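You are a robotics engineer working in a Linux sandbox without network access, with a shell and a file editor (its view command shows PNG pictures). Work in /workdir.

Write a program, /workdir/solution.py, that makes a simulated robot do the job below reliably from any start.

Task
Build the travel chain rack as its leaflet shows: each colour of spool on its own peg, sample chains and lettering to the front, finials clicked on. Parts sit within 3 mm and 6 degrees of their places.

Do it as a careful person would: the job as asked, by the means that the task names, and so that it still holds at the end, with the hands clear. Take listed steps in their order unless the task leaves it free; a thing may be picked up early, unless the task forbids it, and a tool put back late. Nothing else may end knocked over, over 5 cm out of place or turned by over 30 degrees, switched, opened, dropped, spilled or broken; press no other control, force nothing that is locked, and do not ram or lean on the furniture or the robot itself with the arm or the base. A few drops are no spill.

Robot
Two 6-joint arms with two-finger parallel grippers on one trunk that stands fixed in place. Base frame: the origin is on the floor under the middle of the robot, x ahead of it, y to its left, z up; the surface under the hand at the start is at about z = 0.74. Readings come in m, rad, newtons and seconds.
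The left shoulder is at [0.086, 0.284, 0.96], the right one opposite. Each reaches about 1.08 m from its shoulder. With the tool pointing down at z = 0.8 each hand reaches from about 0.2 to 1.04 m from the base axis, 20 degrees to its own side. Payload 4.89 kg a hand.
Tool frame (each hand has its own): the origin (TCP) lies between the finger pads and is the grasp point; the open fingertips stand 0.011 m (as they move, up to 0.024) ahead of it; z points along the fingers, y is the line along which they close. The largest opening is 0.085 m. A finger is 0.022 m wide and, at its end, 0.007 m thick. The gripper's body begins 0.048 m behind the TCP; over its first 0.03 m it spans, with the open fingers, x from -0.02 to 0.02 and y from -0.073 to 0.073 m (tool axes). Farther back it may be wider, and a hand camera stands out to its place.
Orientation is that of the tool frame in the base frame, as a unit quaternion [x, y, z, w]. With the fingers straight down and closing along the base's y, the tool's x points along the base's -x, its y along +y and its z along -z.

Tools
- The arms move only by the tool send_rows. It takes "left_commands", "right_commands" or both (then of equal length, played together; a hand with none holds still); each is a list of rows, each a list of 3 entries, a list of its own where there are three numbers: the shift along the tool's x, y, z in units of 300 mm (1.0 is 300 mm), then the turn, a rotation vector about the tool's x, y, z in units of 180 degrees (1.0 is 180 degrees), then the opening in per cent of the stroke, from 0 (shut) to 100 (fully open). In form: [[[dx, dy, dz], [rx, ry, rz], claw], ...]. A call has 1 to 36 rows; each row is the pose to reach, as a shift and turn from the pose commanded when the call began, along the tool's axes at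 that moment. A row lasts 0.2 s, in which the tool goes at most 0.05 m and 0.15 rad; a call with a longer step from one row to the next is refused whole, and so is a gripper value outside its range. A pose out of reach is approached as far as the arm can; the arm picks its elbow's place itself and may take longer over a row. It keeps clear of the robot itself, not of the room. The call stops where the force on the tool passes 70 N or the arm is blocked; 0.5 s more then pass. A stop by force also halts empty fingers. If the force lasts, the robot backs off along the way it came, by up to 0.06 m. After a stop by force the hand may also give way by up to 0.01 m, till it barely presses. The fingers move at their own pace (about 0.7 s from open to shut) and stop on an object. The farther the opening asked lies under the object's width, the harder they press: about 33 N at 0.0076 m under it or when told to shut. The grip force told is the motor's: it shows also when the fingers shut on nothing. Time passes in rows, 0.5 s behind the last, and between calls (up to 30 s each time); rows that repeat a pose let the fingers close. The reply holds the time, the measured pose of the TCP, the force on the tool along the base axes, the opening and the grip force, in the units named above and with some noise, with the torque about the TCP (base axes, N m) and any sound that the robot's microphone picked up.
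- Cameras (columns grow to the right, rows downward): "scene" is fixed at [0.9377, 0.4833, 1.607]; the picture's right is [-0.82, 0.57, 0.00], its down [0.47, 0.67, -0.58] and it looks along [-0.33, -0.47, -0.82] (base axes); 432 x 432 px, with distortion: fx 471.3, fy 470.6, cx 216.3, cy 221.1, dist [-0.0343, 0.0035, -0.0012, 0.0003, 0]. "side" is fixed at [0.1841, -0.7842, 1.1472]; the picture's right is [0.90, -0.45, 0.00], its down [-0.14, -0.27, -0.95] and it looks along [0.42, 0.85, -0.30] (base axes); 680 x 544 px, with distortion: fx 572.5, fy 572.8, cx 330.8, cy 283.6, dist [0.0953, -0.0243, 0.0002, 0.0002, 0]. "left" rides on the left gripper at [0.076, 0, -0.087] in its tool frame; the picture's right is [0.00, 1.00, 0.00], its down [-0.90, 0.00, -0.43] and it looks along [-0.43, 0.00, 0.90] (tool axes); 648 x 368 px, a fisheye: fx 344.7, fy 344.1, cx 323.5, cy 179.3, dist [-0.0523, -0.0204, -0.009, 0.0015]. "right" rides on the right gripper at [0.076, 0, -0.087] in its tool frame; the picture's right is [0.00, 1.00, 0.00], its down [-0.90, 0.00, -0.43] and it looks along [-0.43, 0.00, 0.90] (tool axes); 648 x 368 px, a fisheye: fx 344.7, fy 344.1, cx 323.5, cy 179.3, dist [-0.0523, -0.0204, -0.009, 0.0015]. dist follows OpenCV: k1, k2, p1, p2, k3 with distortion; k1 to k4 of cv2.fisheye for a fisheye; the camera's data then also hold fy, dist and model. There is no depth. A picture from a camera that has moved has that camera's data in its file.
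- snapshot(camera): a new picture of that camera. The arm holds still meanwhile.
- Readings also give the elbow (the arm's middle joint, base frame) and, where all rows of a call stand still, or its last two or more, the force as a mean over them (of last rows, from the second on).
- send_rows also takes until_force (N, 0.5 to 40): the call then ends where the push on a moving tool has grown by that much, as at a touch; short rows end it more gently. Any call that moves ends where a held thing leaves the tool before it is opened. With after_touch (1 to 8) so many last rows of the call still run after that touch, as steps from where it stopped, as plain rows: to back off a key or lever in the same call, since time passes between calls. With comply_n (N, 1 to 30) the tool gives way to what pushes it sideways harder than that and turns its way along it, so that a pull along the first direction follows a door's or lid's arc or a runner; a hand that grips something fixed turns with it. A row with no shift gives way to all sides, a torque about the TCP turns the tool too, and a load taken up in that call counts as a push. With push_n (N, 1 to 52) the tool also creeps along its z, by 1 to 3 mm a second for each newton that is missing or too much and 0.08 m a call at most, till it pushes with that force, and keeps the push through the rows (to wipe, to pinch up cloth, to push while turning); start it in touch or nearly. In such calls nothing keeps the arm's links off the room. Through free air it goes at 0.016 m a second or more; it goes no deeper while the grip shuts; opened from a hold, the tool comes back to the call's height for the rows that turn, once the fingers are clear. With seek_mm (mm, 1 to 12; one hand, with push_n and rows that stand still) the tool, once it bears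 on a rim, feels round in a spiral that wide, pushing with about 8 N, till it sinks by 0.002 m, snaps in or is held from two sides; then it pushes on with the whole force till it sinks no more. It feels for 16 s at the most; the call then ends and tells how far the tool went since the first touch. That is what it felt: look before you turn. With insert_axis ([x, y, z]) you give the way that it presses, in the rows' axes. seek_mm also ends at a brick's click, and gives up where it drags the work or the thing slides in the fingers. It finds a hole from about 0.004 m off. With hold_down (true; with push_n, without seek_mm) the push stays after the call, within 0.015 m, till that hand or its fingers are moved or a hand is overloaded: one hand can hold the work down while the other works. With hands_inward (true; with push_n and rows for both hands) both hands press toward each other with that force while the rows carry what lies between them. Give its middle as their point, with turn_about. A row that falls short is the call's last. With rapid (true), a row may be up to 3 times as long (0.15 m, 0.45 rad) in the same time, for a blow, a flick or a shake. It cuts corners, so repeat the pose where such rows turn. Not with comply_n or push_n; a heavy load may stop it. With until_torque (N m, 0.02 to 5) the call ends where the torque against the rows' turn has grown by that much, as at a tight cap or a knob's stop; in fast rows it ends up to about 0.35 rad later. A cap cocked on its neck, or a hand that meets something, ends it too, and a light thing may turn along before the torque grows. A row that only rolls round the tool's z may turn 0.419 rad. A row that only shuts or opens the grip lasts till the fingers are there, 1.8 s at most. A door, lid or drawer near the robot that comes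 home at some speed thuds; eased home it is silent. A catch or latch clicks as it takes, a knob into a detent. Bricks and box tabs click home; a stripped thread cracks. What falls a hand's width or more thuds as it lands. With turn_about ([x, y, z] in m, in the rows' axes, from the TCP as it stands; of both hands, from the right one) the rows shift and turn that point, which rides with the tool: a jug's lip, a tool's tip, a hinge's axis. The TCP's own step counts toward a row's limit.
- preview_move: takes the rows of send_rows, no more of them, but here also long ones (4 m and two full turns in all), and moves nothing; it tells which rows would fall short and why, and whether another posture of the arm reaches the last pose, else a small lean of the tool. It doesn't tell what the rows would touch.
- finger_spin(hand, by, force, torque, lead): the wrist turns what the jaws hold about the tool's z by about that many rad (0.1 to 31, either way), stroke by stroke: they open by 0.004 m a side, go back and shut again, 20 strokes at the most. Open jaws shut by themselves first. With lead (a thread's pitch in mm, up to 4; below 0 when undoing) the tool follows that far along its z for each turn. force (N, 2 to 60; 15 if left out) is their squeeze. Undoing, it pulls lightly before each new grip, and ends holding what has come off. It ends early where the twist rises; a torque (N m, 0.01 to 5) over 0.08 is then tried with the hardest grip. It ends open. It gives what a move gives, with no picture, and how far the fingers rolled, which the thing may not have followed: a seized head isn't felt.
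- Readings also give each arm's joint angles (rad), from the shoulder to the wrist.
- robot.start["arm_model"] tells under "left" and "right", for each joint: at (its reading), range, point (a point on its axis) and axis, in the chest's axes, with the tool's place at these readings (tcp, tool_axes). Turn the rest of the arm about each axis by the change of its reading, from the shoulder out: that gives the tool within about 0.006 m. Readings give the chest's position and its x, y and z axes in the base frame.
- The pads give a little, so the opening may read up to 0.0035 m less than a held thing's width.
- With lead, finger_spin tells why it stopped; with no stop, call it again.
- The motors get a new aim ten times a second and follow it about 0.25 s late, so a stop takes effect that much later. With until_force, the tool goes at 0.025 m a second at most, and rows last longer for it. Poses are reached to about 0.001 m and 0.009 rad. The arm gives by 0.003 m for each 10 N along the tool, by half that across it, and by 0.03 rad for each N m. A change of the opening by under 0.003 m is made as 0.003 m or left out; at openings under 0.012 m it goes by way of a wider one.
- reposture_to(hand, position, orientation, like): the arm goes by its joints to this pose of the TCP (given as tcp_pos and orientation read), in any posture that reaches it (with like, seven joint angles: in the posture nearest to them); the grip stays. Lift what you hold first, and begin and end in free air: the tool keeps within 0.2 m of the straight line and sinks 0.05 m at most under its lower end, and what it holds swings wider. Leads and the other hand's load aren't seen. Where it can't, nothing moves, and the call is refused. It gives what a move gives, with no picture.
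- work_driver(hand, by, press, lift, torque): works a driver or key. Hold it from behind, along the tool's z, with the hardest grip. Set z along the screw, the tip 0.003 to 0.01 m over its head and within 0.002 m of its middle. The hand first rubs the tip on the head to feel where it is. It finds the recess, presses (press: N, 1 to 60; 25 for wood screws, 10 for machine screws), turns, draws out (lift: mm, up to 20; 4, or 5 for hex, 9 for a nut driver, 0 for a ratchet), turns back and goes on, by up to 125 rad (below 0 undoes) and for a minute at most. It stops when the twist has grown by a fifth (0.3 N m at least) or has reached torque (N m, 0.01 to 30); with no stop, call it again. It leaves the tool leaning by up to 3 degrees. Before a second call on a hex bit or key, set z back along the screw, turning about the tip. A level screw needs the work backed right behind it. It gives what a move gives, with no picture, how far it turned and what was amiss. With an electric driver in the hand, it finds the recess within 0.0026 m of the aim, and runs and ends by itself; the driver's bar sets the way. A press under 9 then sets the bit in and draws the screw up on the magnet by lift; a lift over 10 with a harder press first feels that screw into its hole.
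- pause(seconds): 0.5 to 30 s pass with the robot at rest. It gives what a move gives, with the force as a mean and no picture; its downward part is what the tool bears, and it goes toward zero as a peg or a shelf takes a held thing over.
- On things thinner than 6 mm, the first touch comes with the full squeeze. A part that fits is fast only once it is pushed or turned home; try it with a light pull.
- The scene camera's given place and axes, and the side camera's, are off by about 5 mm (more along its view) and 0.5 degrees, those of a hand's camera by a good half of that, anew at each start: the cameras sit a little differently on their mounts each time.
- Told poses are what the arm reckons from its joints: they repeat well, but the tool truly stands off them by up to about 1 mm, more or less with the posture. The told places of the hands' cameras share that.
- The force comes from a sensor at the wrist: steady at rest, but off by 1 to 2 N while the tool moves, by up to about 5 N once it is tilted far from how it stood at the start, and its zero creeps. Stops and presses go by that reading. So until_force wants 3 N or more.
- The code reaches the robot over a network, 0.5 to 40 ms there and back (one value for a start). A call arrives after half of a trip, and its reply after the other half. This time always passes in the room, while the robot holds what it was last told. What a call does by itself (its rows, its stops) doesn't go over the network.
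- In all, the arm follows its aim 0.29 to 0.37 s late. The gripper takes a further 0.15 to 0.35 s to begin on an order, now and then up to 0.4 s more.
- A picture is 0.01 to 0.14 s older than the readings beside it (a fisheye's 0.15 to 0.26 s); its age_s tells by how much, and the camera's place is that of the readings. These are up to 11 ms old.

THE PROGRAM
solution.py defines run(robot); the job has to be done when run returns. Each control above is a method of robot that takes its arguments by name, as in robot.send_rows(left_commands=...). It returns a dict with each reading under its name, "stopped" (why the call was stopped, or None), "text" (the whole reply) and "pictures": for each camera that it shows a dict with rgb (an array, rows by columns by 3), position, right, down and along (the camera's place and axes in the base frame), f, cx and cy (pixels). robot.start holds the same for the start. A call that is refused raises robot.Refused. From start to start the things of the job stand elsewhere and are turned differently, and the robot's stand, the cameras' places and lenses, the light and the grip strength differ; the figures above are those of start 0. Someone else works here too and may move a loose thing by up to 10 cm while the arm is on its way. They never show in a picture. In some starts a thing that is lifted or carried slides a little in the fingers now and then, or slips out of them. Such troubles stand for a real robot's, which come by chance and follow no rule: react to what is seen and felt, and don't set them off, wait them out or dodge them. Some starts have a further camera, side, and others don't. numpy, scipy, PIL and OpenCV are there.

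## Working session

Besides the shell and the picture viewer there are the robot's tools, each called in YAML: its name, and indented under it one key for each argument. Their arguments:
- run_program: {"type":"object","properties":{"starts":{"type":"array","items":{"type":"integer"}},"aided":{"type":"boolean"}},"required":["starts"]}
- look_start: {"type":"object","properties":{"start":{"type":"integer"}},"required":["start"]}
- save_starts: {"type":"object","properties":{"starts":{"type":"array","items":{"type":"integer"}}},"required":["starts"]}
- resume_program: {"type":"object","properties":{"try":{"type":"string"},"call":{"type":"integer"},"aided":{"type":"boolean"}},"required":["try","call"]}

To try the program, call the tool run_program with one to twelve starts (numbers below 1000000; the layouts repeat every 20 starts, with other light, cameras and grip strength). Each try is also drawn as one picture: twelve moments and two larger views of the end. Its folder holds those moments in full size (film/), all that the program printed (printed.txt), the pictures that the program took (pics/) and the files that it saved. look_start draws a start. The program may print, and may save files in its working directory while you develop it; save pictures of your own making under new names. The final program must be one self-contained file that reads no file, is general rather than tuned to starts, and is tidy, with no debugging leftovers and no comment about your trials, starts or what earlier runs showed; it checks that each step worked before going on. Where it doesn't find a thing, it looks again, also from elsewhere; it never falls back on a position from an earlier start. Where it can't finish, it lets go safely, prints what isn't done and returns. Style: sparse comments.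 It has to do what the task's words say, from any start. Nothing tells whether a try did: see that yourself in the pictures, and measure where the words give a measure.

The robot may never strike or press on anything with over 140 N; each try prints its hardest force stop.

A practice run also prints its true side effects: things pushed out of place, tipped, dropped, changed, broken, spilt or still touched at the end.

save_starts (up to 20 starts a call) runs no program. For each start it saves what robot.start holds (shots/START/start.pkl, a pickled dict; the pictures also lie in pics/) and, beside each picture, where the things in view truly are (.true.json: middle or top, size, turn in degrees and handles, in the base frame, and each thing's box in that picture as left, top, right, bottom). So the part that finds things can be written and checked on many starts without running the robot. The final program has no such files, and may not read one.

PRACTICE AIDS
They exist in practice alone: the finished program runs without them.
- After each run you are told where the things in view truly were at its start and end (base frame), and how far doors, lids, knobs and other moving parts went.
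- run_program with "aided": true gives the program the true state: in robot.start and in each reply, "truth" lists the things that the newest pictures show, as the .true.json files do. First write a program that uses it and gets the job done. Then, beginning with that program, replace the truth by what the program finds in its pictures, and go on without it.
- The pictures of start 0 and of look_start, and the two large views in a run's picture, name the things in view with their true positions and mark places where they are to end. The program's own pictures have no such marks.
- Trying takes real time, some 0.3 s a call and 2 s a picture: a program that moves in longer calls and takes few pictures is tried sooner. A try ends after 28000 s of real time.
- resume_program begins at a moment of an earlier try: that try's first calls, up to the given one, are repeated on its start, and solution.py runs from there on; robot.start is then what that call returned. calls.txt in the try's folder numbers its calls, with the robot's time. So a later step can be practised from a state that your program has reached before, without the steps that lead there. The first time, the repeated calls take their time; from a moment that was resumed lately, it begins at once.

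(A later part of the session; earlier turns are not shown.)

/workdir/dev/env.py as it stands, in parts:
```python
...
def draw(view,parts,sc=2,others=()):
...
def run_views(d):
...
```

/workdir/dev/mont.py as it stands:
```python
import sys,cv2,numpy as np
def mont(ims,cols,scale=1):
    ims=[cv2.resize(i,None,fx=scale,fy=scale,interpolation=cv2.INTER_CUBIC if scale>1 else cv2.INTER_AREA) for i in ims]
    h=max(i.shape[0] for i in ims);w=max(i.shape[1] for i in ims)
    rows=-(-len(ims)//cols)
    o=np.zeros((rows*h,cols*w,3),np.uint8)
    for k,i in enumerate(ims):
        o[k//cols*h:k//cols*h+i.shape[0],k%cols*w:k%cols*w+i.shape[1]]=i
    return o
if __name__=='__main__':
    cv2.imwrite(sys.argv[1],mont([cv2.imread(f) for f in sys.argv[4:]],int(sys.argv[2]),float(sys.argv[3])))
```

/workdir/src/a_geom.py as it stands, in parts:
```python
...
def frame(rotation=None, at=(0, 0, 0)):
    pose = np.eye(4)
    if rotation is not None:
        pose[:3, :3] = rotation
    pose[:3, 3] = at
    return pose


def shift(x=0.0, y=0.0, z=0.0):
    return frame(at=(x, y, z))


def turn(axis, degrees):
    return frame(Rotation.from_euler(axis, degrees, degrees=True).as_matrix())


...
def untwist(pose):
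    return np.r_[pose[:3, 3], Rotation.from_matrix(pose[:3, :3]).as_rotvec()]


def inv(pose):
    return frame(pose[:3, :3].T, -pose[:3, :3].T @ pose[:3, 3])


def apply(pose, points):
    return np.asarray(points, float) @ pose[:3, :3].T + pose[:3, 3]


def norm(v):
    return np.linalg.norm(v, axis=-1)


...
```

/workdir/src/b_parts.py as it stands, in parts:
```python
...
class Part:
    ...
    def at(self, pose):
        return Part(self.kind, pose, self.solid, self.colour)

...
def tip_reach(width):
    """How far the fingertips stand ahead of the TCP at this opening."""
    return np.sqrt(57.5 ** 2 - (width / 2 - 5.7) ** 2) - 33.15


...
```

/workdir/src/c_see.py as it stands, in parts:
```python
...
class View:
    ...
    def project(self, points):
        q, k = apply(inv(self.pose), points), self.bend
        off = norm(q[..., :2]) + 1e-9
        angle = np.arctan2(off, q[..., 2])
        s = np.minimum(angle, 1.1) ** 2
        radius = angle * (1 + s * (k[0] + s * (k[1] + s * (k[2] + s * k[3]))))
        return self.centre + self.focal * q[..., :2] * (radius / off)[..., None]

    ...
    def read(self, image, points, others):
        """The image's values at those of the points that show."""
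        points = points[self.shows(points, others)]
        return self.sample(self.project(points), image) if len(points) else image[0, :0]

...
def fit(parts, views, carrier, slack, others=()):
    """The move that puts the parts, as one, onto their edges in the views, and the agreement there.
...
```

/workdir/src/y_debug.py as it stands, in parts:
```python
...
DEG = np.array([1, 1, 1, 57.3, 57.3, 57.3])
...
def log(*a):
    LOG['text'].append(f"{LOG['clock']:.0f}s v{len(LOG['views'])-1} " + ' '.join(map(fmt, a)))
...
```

```bash
cd /workdir/dev; export OMP_NUM_THREADS=1; cat > sag1.py <<'E'
from env import *
V=run_views('027_start150')
ch=[p for p in V[13].parts if p.kind=='cheek']
grab=np.array([703.9,285.6,833.6])
c=min(ch,key=lambda p:norm(p.middle-grab))
tool0=frame(V[13].tool[:3,:3],grab)
ih=inv(tool0)@c.pose
print(apply(inv(c.pose),grab))
ims=[]
for i in (14,15,16):
    v=V[i];tool=v.tool;pads=tool@shift(z=tip_reach(v.width)-8)
    best=None
    for sag in (0,4,10,16,22,28,34,40,46):
        pose=shift(z=-sag)@tool@ih
        m,s=fit([c.at(pose)],[v],pads,(3,.3,4,.3,1,.5))
        print(i,sag,round(s,2),untwist(inv(pads)@m@pose@inv(tool@ih)@pads)*DEG, (m@pose-tool@ih)[:3,3])
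        if not best or s>best[0]: best=s,m@pose
    ims.append(draw(v,[c.at(best[1])],1.3))
cv2.imwrite('/workdir/v/a.png',mont(ims,2))
E
python sag1.py
```

```text
[ 0.44  7.34 87.6 ]
14 0 0.48 [-2.56  0.    0.16  0.03 -0.2  -0.24] [2.79 0.26 0.25]
14 4 0.48 [-2.69  0.01  0.91  0.03 -0.02 -0.25] [ 2.82  0.28 -0.43]
14 10 0.39 [ 1.02  0.1   9.14  0.03  0.03 -0.07] [ 0.53  0.1  -9.18]
14 16 0.46 [ 3.46  0.11 16.59 -0.02 -0.07  0.19] [ -0.47   0.14 -16.96]
14 22 0.43 [ 3.19  0.1  21.05 -0.01  0.04  0.15] [  0.44   0.22 -21.27]
14 28 0.4 [ 2.89  0.02 27.34 -0.06 -0.12  0.23] [  2.01   0.45 -27.44]
14 34 0.45 [10.24  0.14 31.28 -0.09  0.55  0.37] [ -5.35  -0.36 -32.48]
14 40 0.34 [ 6.82  0.08 37.67 -0.09  0.09  0.37] [ -0.33   0.26 -38.27]
14 46 0.38 [10.3   0.12 42.45 -0.1   0.4   0.38] [ -3.29  -0.09 -43.52]
15 0 0.53 [-2.58 -0.04  0.18  0.01 -0.21 -0.2 ] [2.83 0.28 0.23]
15 4 0.53 [-2.69 -0.04  0.87  0.01 -0.05 -0.2 ] [ 2.85  0.27 -0.4 ]
15 10 0.39 [3.83 0.11 8.89 0.   0.12 0.09] [-2.37 -0.2  -9.4 ]
15 16 0.4 [ 3.48  0.12 15.77 -0.01  0.04  0.16] [ -0.75   0.08 -16.12]
15 22 0.44 [ 3.14  0.07 22.27 -0.02 -0.09  0.22] [  0.87   0.3  -22.5 ]
15 28 0.38 [ 2.89  0.04 26.89 -0.06 -0.11  0.21] [  1.94   0.46 -27.  ]
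15 34 0.45 [10.26  0.13 31.32 -0.09  0.56  0.34] [ -5.33  -0.39 -32.53]
15 40 0.27 [ 6.8   0.11 37.9  -0.1   0.15  0.35] [ -0.31   0.31 -38.48]
15 46 0.31 [10.36  0.17 44.26 -0.11  0.28  0.32] [ -2.86   0.01 -45.33]
16 0 0.47 [-0.    0.04  0.28  0.01  0.24 -0.14] [-0.2   0.16 -0.24]
16 4 0.47 [-0.07  0.06  0.46  0.01  0.35 -0.15] [-0.22  0.19 -0.38]
16 10 0.38 [ 3.7   0.16 11.29  0.02  0.03  0.16] [ -1.14   1.36 -11.75]
16 16 0.37 [ 1.53  0.11 13.81  0.    0.    0.08] [  0.65  -0.51 -13.87]
16 22 0.41 [ 3.14  0.13 21.4   0.    0.02  0.08] [  0.43  -0.29 -21.62]
16 28 0.37 [ 2.87  0.11 26.36 -0.03 -0.04  0.07] [  1.26  -1.11 -26.47]
16 34 0.24 [ 6.94  0.08 33.43 -0.05  0.06  0.22] [ -0.81   0.98 -34.11]
16 40 0.31 [ 7.43  0.13 39.23 -0.06  0.15  0.26] [ -0.48   0.74 -39.89]
16 46 0.36 [10.02  0.2  45.4  -0.06  0.19  0.17] [ -1.58   1.85 -46.41]
```

```bash
cd /workdir/dev; export OMP_NUM_THREADS=1; cat > sag2.py <<'E'
from env import *
V=run_views('027_start150')
ch=[p for p in V[13].parts if p.kind=='cheek']
grab=np.array([703.9,285.6,833.6])
c=min(ch,key=lambda p:norm(p.middle-grab))
tool0=frame(V[13].tool[:3,:3],grab)
ih=inv(tool0)@c.pose
ims=[]
for i in (14,15,16):
    v=V[i];tool=v.tool;pads=tool@shift(z=tip_reach(v.width)-8)
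    res=[]
    for sag in range(-5,45,5):
      for pitch in range(-24,25,4):
        pose=shift(z=-sag)@pads@turn('y',pitch)@inv(pads)@tool@ih
        m,s=fit([c.at(pose)],[v],pads,(6,.3,2,.3,1.5,.5))
        res.append((s,sag,pitch,m@pose))
    res.sort(key=lambda r:-r[0])
    for s,sag,pitch,p in res[:5]: print(i,sag,pitch,round(s,2),untwist(inv(pads)@p@inv(tool@ih)@pads)*DEG)
    ims.append(draw(v,[c.at(res[0][3])],1.3))
cv2.imwrite('/workdir/v/a.png',mont(ims,2))
E
python sag2.py
```

```text
14 5 8 0.68 [-5.04 -0.12  4.41  0.03  7.92 -0.24]
14 15 24 0.66 [-5.1  -0.16 16.08  0.04 23.6  -0.23]
14 10 12 0.66 [-4.46 -0.17 10.24  0.   11.26 -0.17]
14 5 12 0.62 [-4.31 -0.09  4.45  0.03 12.04 -0.24]
14 15 12 0.57 [-0.54 -0.17 14.38 -0.   11.92 -0.07]
15 5 8 0.68 [-5.01 -0.07  4.42  0.04  7.96 -0.26]
15 10 12 0.65 [-4.45 -0.16 10.23  0.   11.36 -0.17]
15 15 24 0.64 [-5.47 -0.16 16.3   0.04 23.39 -0.19]
15 5 12 0.64 [-4.31 -0.05  4.45  0.04 12.08 -0.23]
15 5 20 0.6 [ 0.48 -0.17  6.72  0.03 19.07 -0.43]
16 15 20 0.6 [-4.32 -0.13 14.47  0.03 19.21 -0.14]
16 10 12 0.58 [-1.6  -0.04 10.13 -0.01 12.   -0.11]
16 -5 4 0.58 [-5.47 -0.03 -4.57  0.02  4.   -0.14]
16 -5 0 0.57 [-5.4  -0.04 -5.48  0.03  0.36 -0.19]
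16 15 16 0.55 [-3.59 -0.13 14.65  0.01 15.78 -0.06]
```

View /workdir/v/a.png

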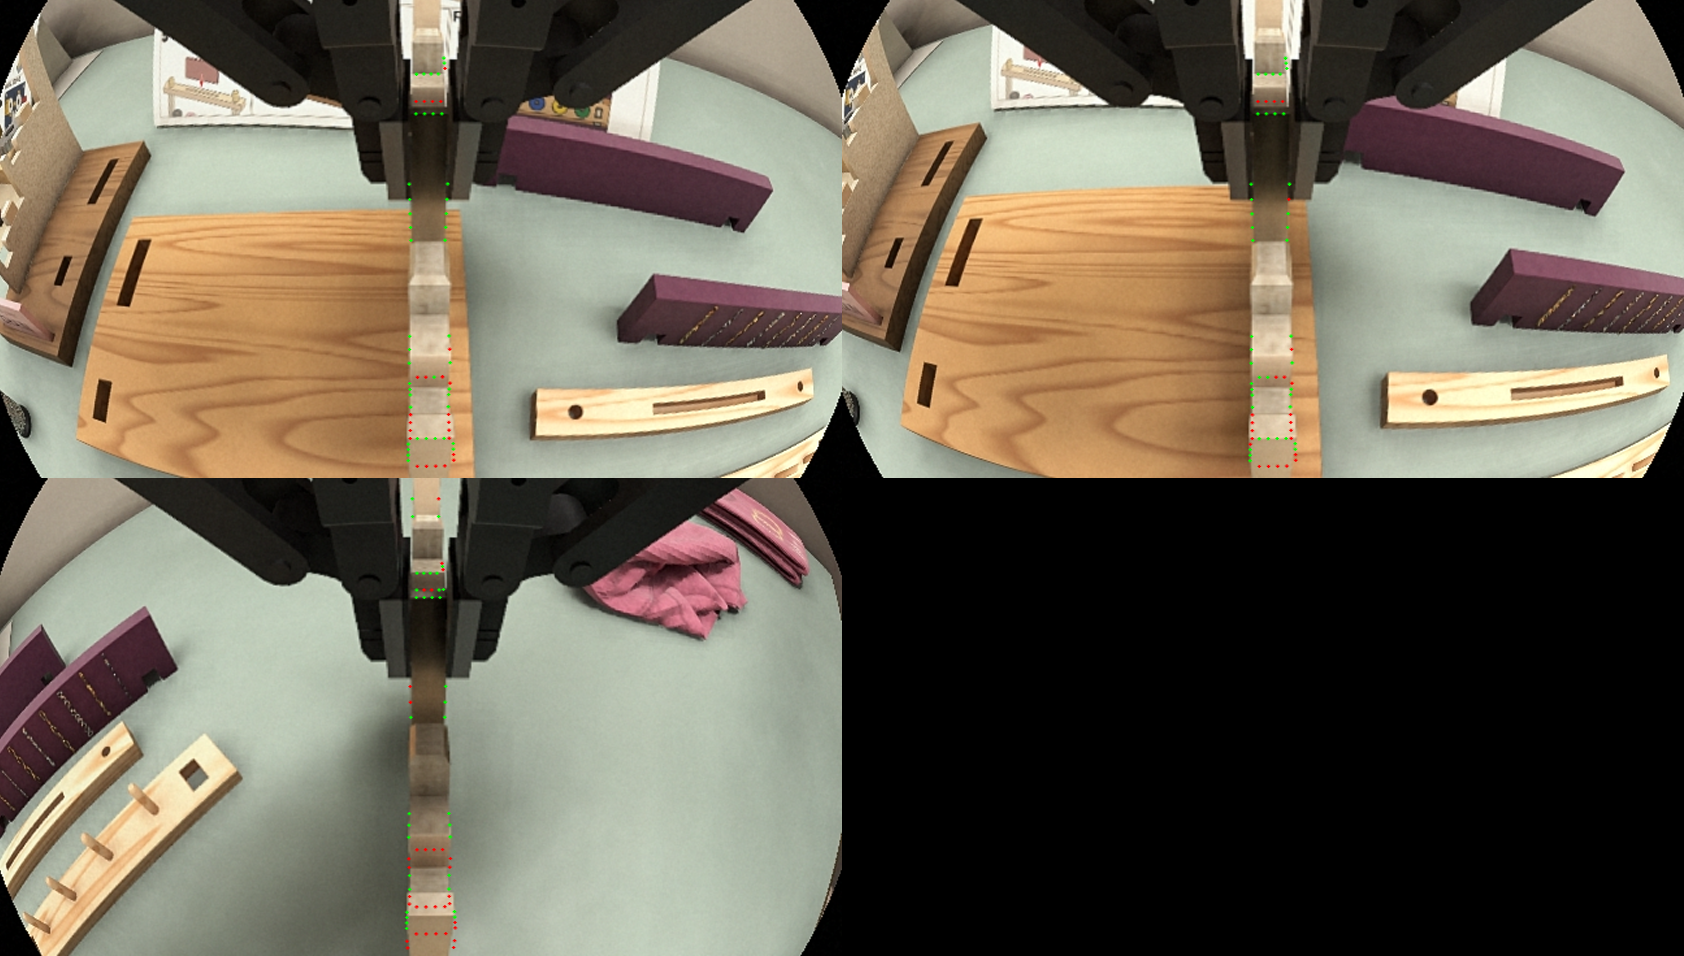

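```bash
cd /workdir/dev; export OMP_NUM_THREADS=1; sed -e 's/for pitch in range(-24,25,4):/for pitch in range(-32,33,4):/' -e "s/pads@turn('y',pitch)@inv(pads)/pads@shift(pitch)@inv(pads)/" -e 's/(6,.3,2,.3,1.5,.5)/(2.5,.3,3,.3,2,.5)/' sag2.py > sag3.py; python sag3.py
```

```text
14 -5 -8 0.75 [-9.64 -0.1  -4.66  0.    1.39 -0.2 ]
14 -5 -12 0.69 [-10.97  -0.09  -3.68   0.     1.    -0.23]
14 0 -12 0.66 [-11.83  -0.06  -2.88   0.01   0.98  -0.24]
14 0 -20 0.66 [-18.07   0.05   1.66   0.01  -0.93  -0.1 ]
14 5 -20 0.66 [-18.24   0.04   1.99   0.01  -0.71  -0.1 ]
15 -5 -8 0.73 [-9.65 -0.05 -4.65  0.01  1.36 -0.23]
15 -5 -12 0.71 [-10.97  -0.06  -3.67   0.01   0.99  -0.23]
15 0 -12 0.71 [-11.83  -0.07  -2.87   0.01   0.97  -0.22]
15 0 -20 0.66 [-18.05  -0.01   1.62  -0.    -0.96  -0.08]
15 5 -20 0.65 [-18.23  -0.01   1.96   0.    -0.74  -0.07]
16 10 -12 0.59 [-12.05  -0.02  11.54   0.02   0.33   0.17]
16 -5 -8 0.59 [-9.29 -0.08 -2.46  0.02  1.65 -0.18]
16 -5 -12 0.59 [-12.06  -0.01  -4.97   0.03   0.63  -0.21]
16 10 -16 0.58 [-12.15  -0.03  11.89   0.01   0.76   0.18]
16 10 -32 0.58 [-28.13   0.18  10.26  -0.02   0.73  -0.05]
```

View /workdir/v/a.png

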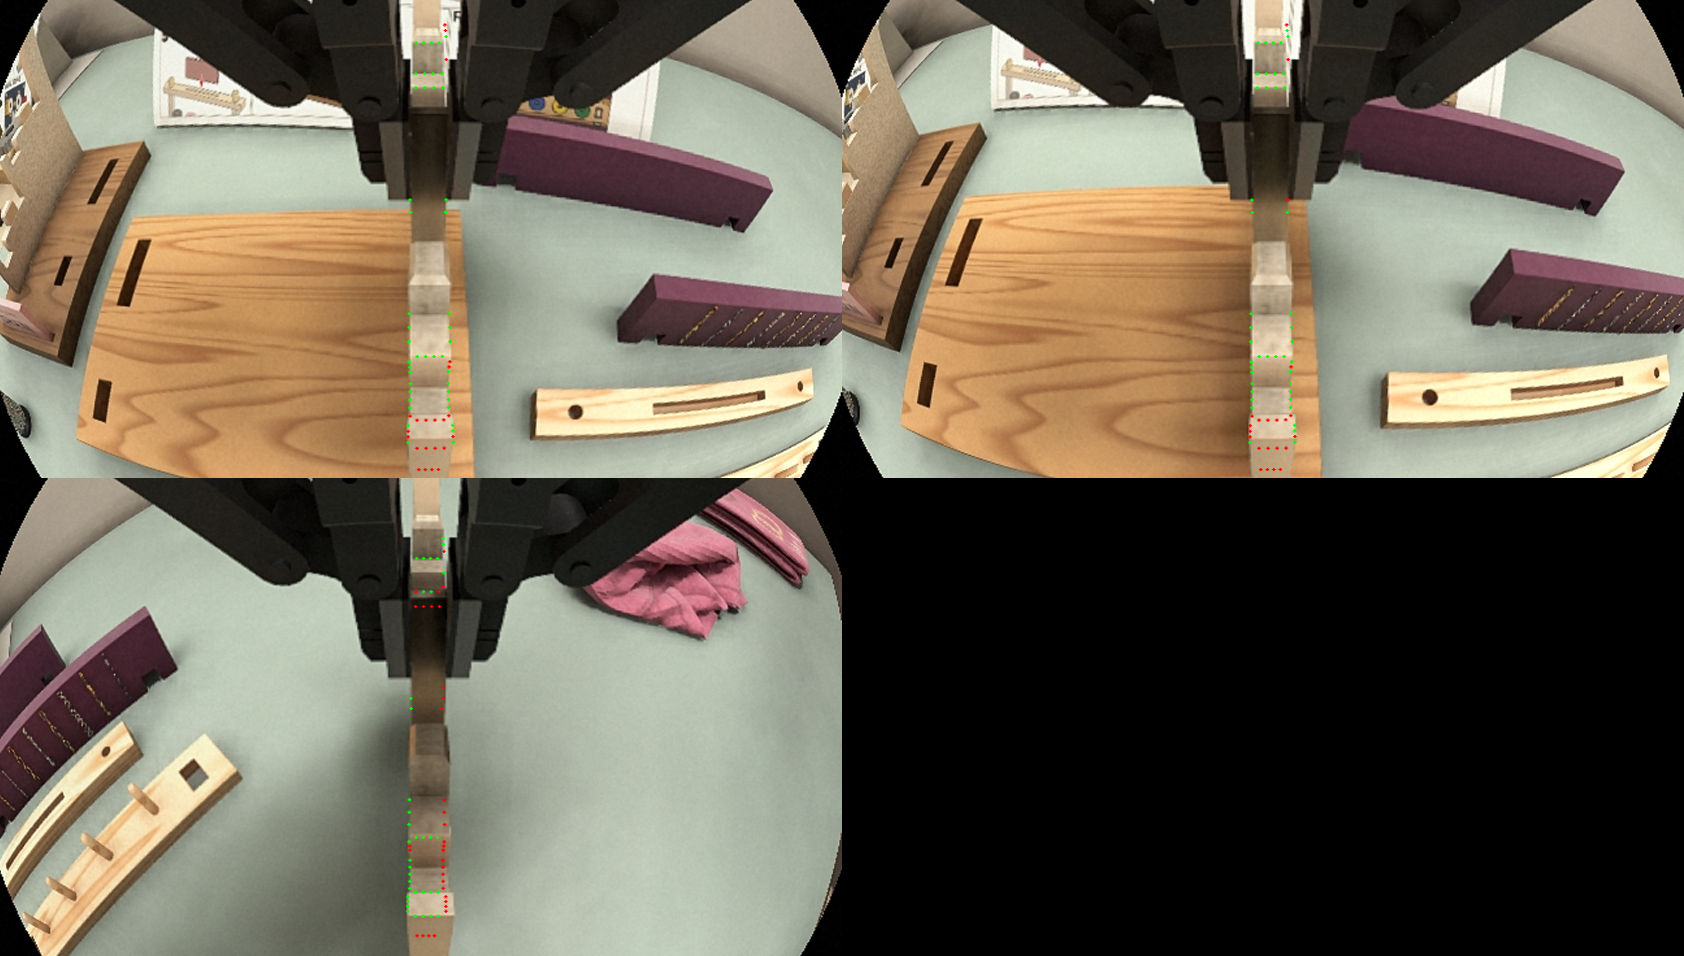

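```bash
cd /workdir/dev; export OMP_NUM_THREADS=1; cat > sag4.py <<'E'
from env import *
V=run_views('027_start150')
ch=[p for p in V[13].parts if p.kind=='cheek']
grab=np.array([703.9,285.6,833.6])
c=min(ch,key=lambda p:norm(p.middle-grab))
tool0=frame(V[13].tool[:3,:3],grab)
ih=inv(tool0)@c.pose
ims=[]
v=V[14];tool=v.tool;pads=tool@shift(z=tip_reach(v.width)-8)
res=[]
for sag in range(0,31,5):
  for x in range(-16,17,8):
    for pitch in range(-15,16,3):
        pose=shift(z=-sag)@pads@shift(x)@turn('y',pitch)@inv(pads)@tool@ih
        m,s=fit([c.at(pose)],[v],pads,(4,.3,2.5,.3,1.5,.5))
        res.append((s,sag,pitch,m@pose))
res.sort(key=lambda r:-r[0])
def full(v,p):
    im=cv2.resize(v.rgb[...,::-1],None,fx=2.5,fy=2.5,interpolation=cv2.INTER_CUBIC)
    prof=[(-76,53),(-69.2,53),(-69.2,39),(-53.2,39),(-53.2,53),(-39,53),(-39,66),(-23,66),(-23,53),(-10.2,53),(-10.2,98),(-4,98),(-4,84),(12.4,84),(12.4,98),(27,98),(27,111),(43,111),(43,98),(56,98),(56,183)]
    q=(v.project(apply(p,[(5,y,z) for y,z in prof]))+.5)*2.5
    for k,a in enumerate(q): cv2.line(im,tuple(map(int,a)),(int(a[0]+(30 if a[0]>810 else -30)),int(a[1])),(0,0,255) if prof[k][1] in(66,111) else (255,0,0),1)
    return cv2.rotate(im[:,690:930],cv2.ROTATE_180)
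for s,sag,pitch,p in res[:10]: print(sag,pitch,round(s,2),untwist(inv(pads)@p@inv(tool@ih)@pads)*DEG)
ims=[full(V[13],c.pose),full(v,tool@ih),full(v,shift(z=-13)@tool@ih),full(v,res[0][3]),full(V[16],V[16].tool@ih)]
ims.append(cv2.rotate(cv2.resize(V[26].rgb[...,::-1],None,fx=2.5,fy=2.5)[:,690:930],cv2.ROTATE_180))
cv2.imwrite('/workdir/v/a.png',mont(ims,6))
E
python sag4.py
```

```text
10 12 0.89 [-10.04  -0.14   9.95   0.04  11.96  -0.19]
15 15 0.88 [-9.38 -0.21 15.55  0.03 15.91 -0.13]
15 15 0.87 [-9.18 -0.21 15.37  0.03 15.92 -0.13]
10 12 0.84 [-9.98 -0.15  9.9   0.03 12.03 -0.18]
5 9 0.8 [-10.34  -0.12   5.56   0.03   9.45  -0.2 ]
10 15 0.8 [-9.27 -0.15  9.49  0.04 14.12 -0.1 ]
10 9 0.78 [-10.48  -0.11   9.69   0.04  10.34  -0.23]
0 9 0.77 [-10.25  -0.07   1.14   0.05   8.5   -0.19]
5 15 0.73 [-9.11 -0.09  7.14  0.02 14.06 -0.12]
5 6 0.73 [-10.84  -0.07   4.52   0.03   6.73  -0.26]
```

View /workdir/v/a.png

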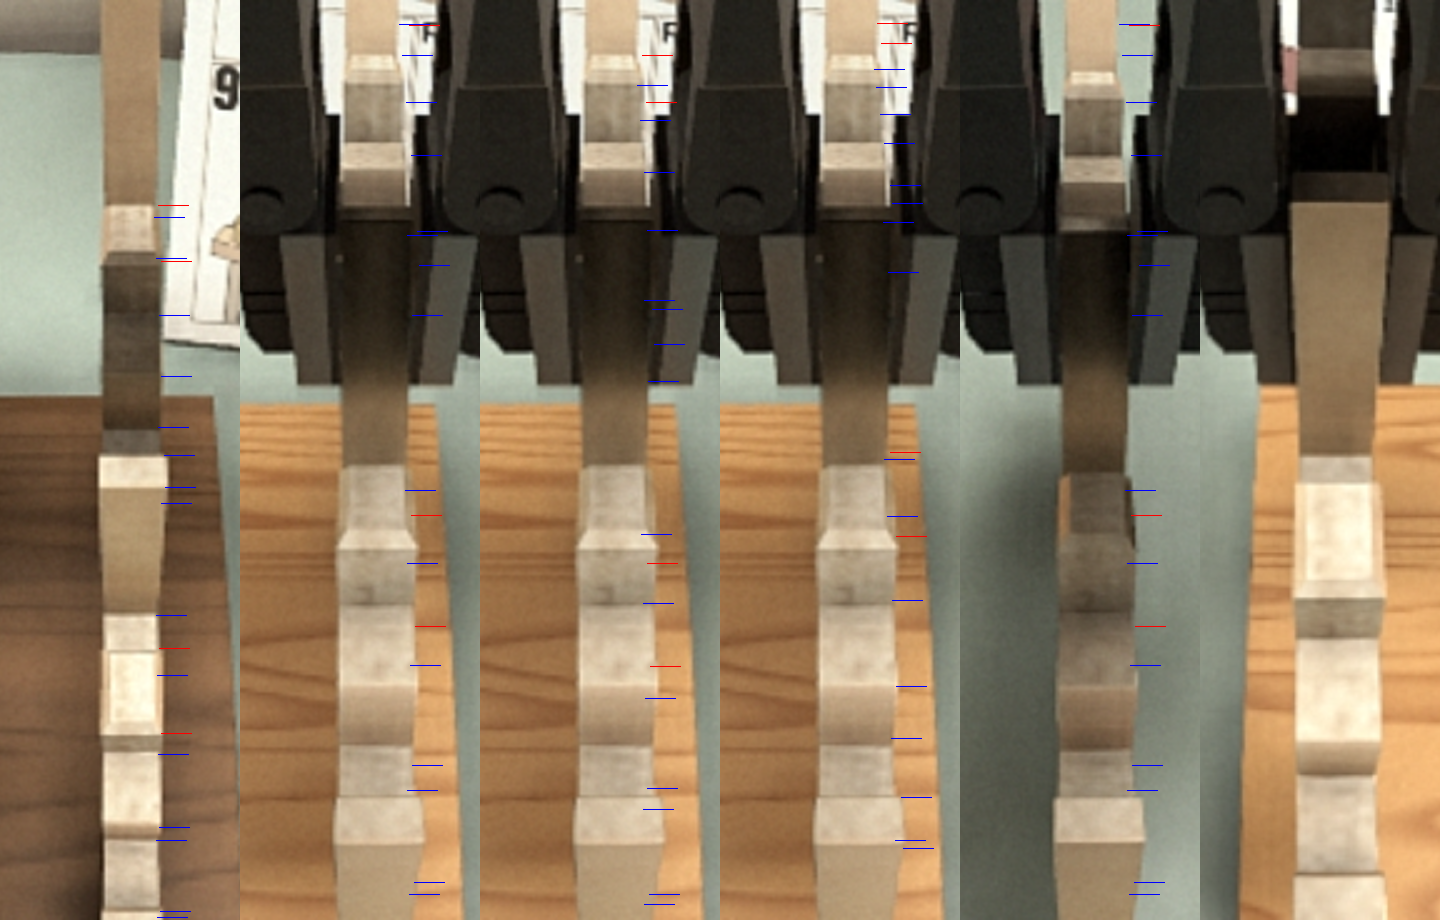

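```bash
cd /workdir; cat > dev/ih.py <<'E'
import glob,re
for f in sorted(glob.glob('/workdir/runs/0[12]*/log.txt')):
    L=open(f).read().split('\n');kind=None;first=True
    if any('== DROP' in l or '== SLIDE' in l for l in L): continue
    for i,l in enumerate(L):
        if '== plan' in l: kind=l.split('== plan')[1].split(' to ')[0];first=True
        m=re.search(r'(v\d+) in hand ([\d.-]+) \[(.*?)\] ([\d.-]+) \[(.*?)\]',l)
        if m:
            b=[float(x) for x in m[5].split()]
            if float(m[2])<0.55 or (float(m[4])>float(m[2])+.1 and max(map(abs,b))>3):
                nxt=next((j for j in range(i,len(L)) if '== plan' in L[j]),len(L))
                ins=sum('inserted' in x for x in L[i:nxt]);tr=[x.split('TROUBLE')[1] for x in L[i:nxt] if 'TROUBLE' in x]
                if first: print(f[14:-8],m[1],kind,m[2],m[4],[round(b[k]) for k in (0,2,4)],ins,*tr)
                first=False
E
python dev/ih.py | tail -70
```

```text
010_start25 v16  cheek left cost 0.58 site [0.00 10.0 65.0] lean 10/10 open 32 drop 0 roll -3/-29 stretch 590/595 0.75 0.88 [1, -3, 0] 1
010_start38 v12  cheek left cost 0.99 site [0.00 10.0 75.0] lean 10/10 open 32 drop 0 roll -2/-26 stretch 580/671 0.61 0.84 [1, -6, 2] 20  the cheek does not go onto its seat
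012_start62 v38  black spool 0.36 0.68 [-2, -2, 0] 1
012_start65 v83  sign 0.53 0.58 [0, -1, 0] 1
012_start72 v76  finial 0.57 0.99 [0, -5, 2] 0
012_start72 v84  finial 0.15 1.00 [-1, -6, 1] 0
012_start72 v88  finial 0.10 1.00 [-1, -6, 1] 0
012_start75 v79  bar 0.30 0.89 [0, 0, -4] 1
012_start75 v85  rail 0.66 0.89 [0, 3, 3] 1
012_start76 v87  finial 0.24 1.00 [-1, -6, 2] 0
012_start76 v91  finial 0.27 1.00 [-1, -7, 2] 0
012_start78 v34  pink spool 0.51 0.81 [0, 0, 2] 1
012_start78 v76  finial 0.13 1.00 [-1, -4, 0] 0
012_start78 v80  finial 0.35 1.00 [-1, -8, 2] 0
012_start78 v88  finial 0.19 1.00 [-1, -7, 2] 0
014_start101 v50  blue spool 0.38 0.78 [1, 5, 0] 1
014_start101 v67  bar 0.50 0.97 [-2, 1, 7] 1
014_start103 v15  cheek 0.77 0.94 [4, -4, 1] 1
014_start109 v82  sign 0.53 0.61 [0, 0, 0] 1
014_start114 v18  cheek 0.47 0.75 [3, 7, -6] 20  the cheek does not go onto its seat
014_start114 v22  cheek 0.46 0.47 [-1, 4, -2] 20  the cheek does not go onto its seat
014_start114 v26  cheek 0.40 0.54 [0, 3, -2] 20  the cheek does not go onto its seat
014_start114 v30  cheek 0.43 0.48 [3, 8, -1] 20  the cheek does not go onto its seat
014_start114 v34  cheek 0.43 0.50 [0, 10, -1] 20  the cheek does not go onto its seat
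014_start114 v38  cheek 0.41 0.59 [1, -1, -4] 20  the cheek does not go onto its seat
014_start114 v42  cheek 0.34 0.51 [0, 3, -5] 20  the cheek does not go onto its seat
026_start141 v55  blue spool 0.54 0.75 [0, -3, -1] 1
026_start141 v87  sign 0.54 0.93 [1, 16, 0] 1
026_start142 v71  bar 0.75 0.89 [0, -5, 0] 4
026_start211 v19  cheek 0.84 0.95 [3, -3, 1] 1
026_start215 v19  cheek 0.82 0.93 [1, -6, 0] 2
026_start236 v56  yellow spool 0.31 0.74 [0, 7, 1] 1
026_start236 v65  bar 0.71 0.92 [4, 0, 1] 18
026_start236 v68  bar 0.67 0.93 [0, 7, 0] 0  the rack has been moved
026_start246 v15  cheek 0.77 0.90 [4, -4, 1] 1
026_start246 v34  pink spool 0.47 0.71 [0, -2, 0] 1
026_start246 v42  purple spool 0.33 0.81 [0, 21, 2] 1
026_start246 v67  bar 0.77 0.90 [0, 4, -1] 1
026_start272 v15  cheek 0.69 0.90 [4, -3, 1] 12
027_start150 v14  cheek 0.52 0.45 [-2, -8, 0] 26  the cheek does not go onto its seat
027_start152 v42  purple spool 0.37 0.75 [0, 12, 2] 1
027_start154 v88  sign 0.69 0.86 [2, -6, 0] 4
027_start157 v14  cheek 0.83 0.97 [3, -3, 1] 1
```

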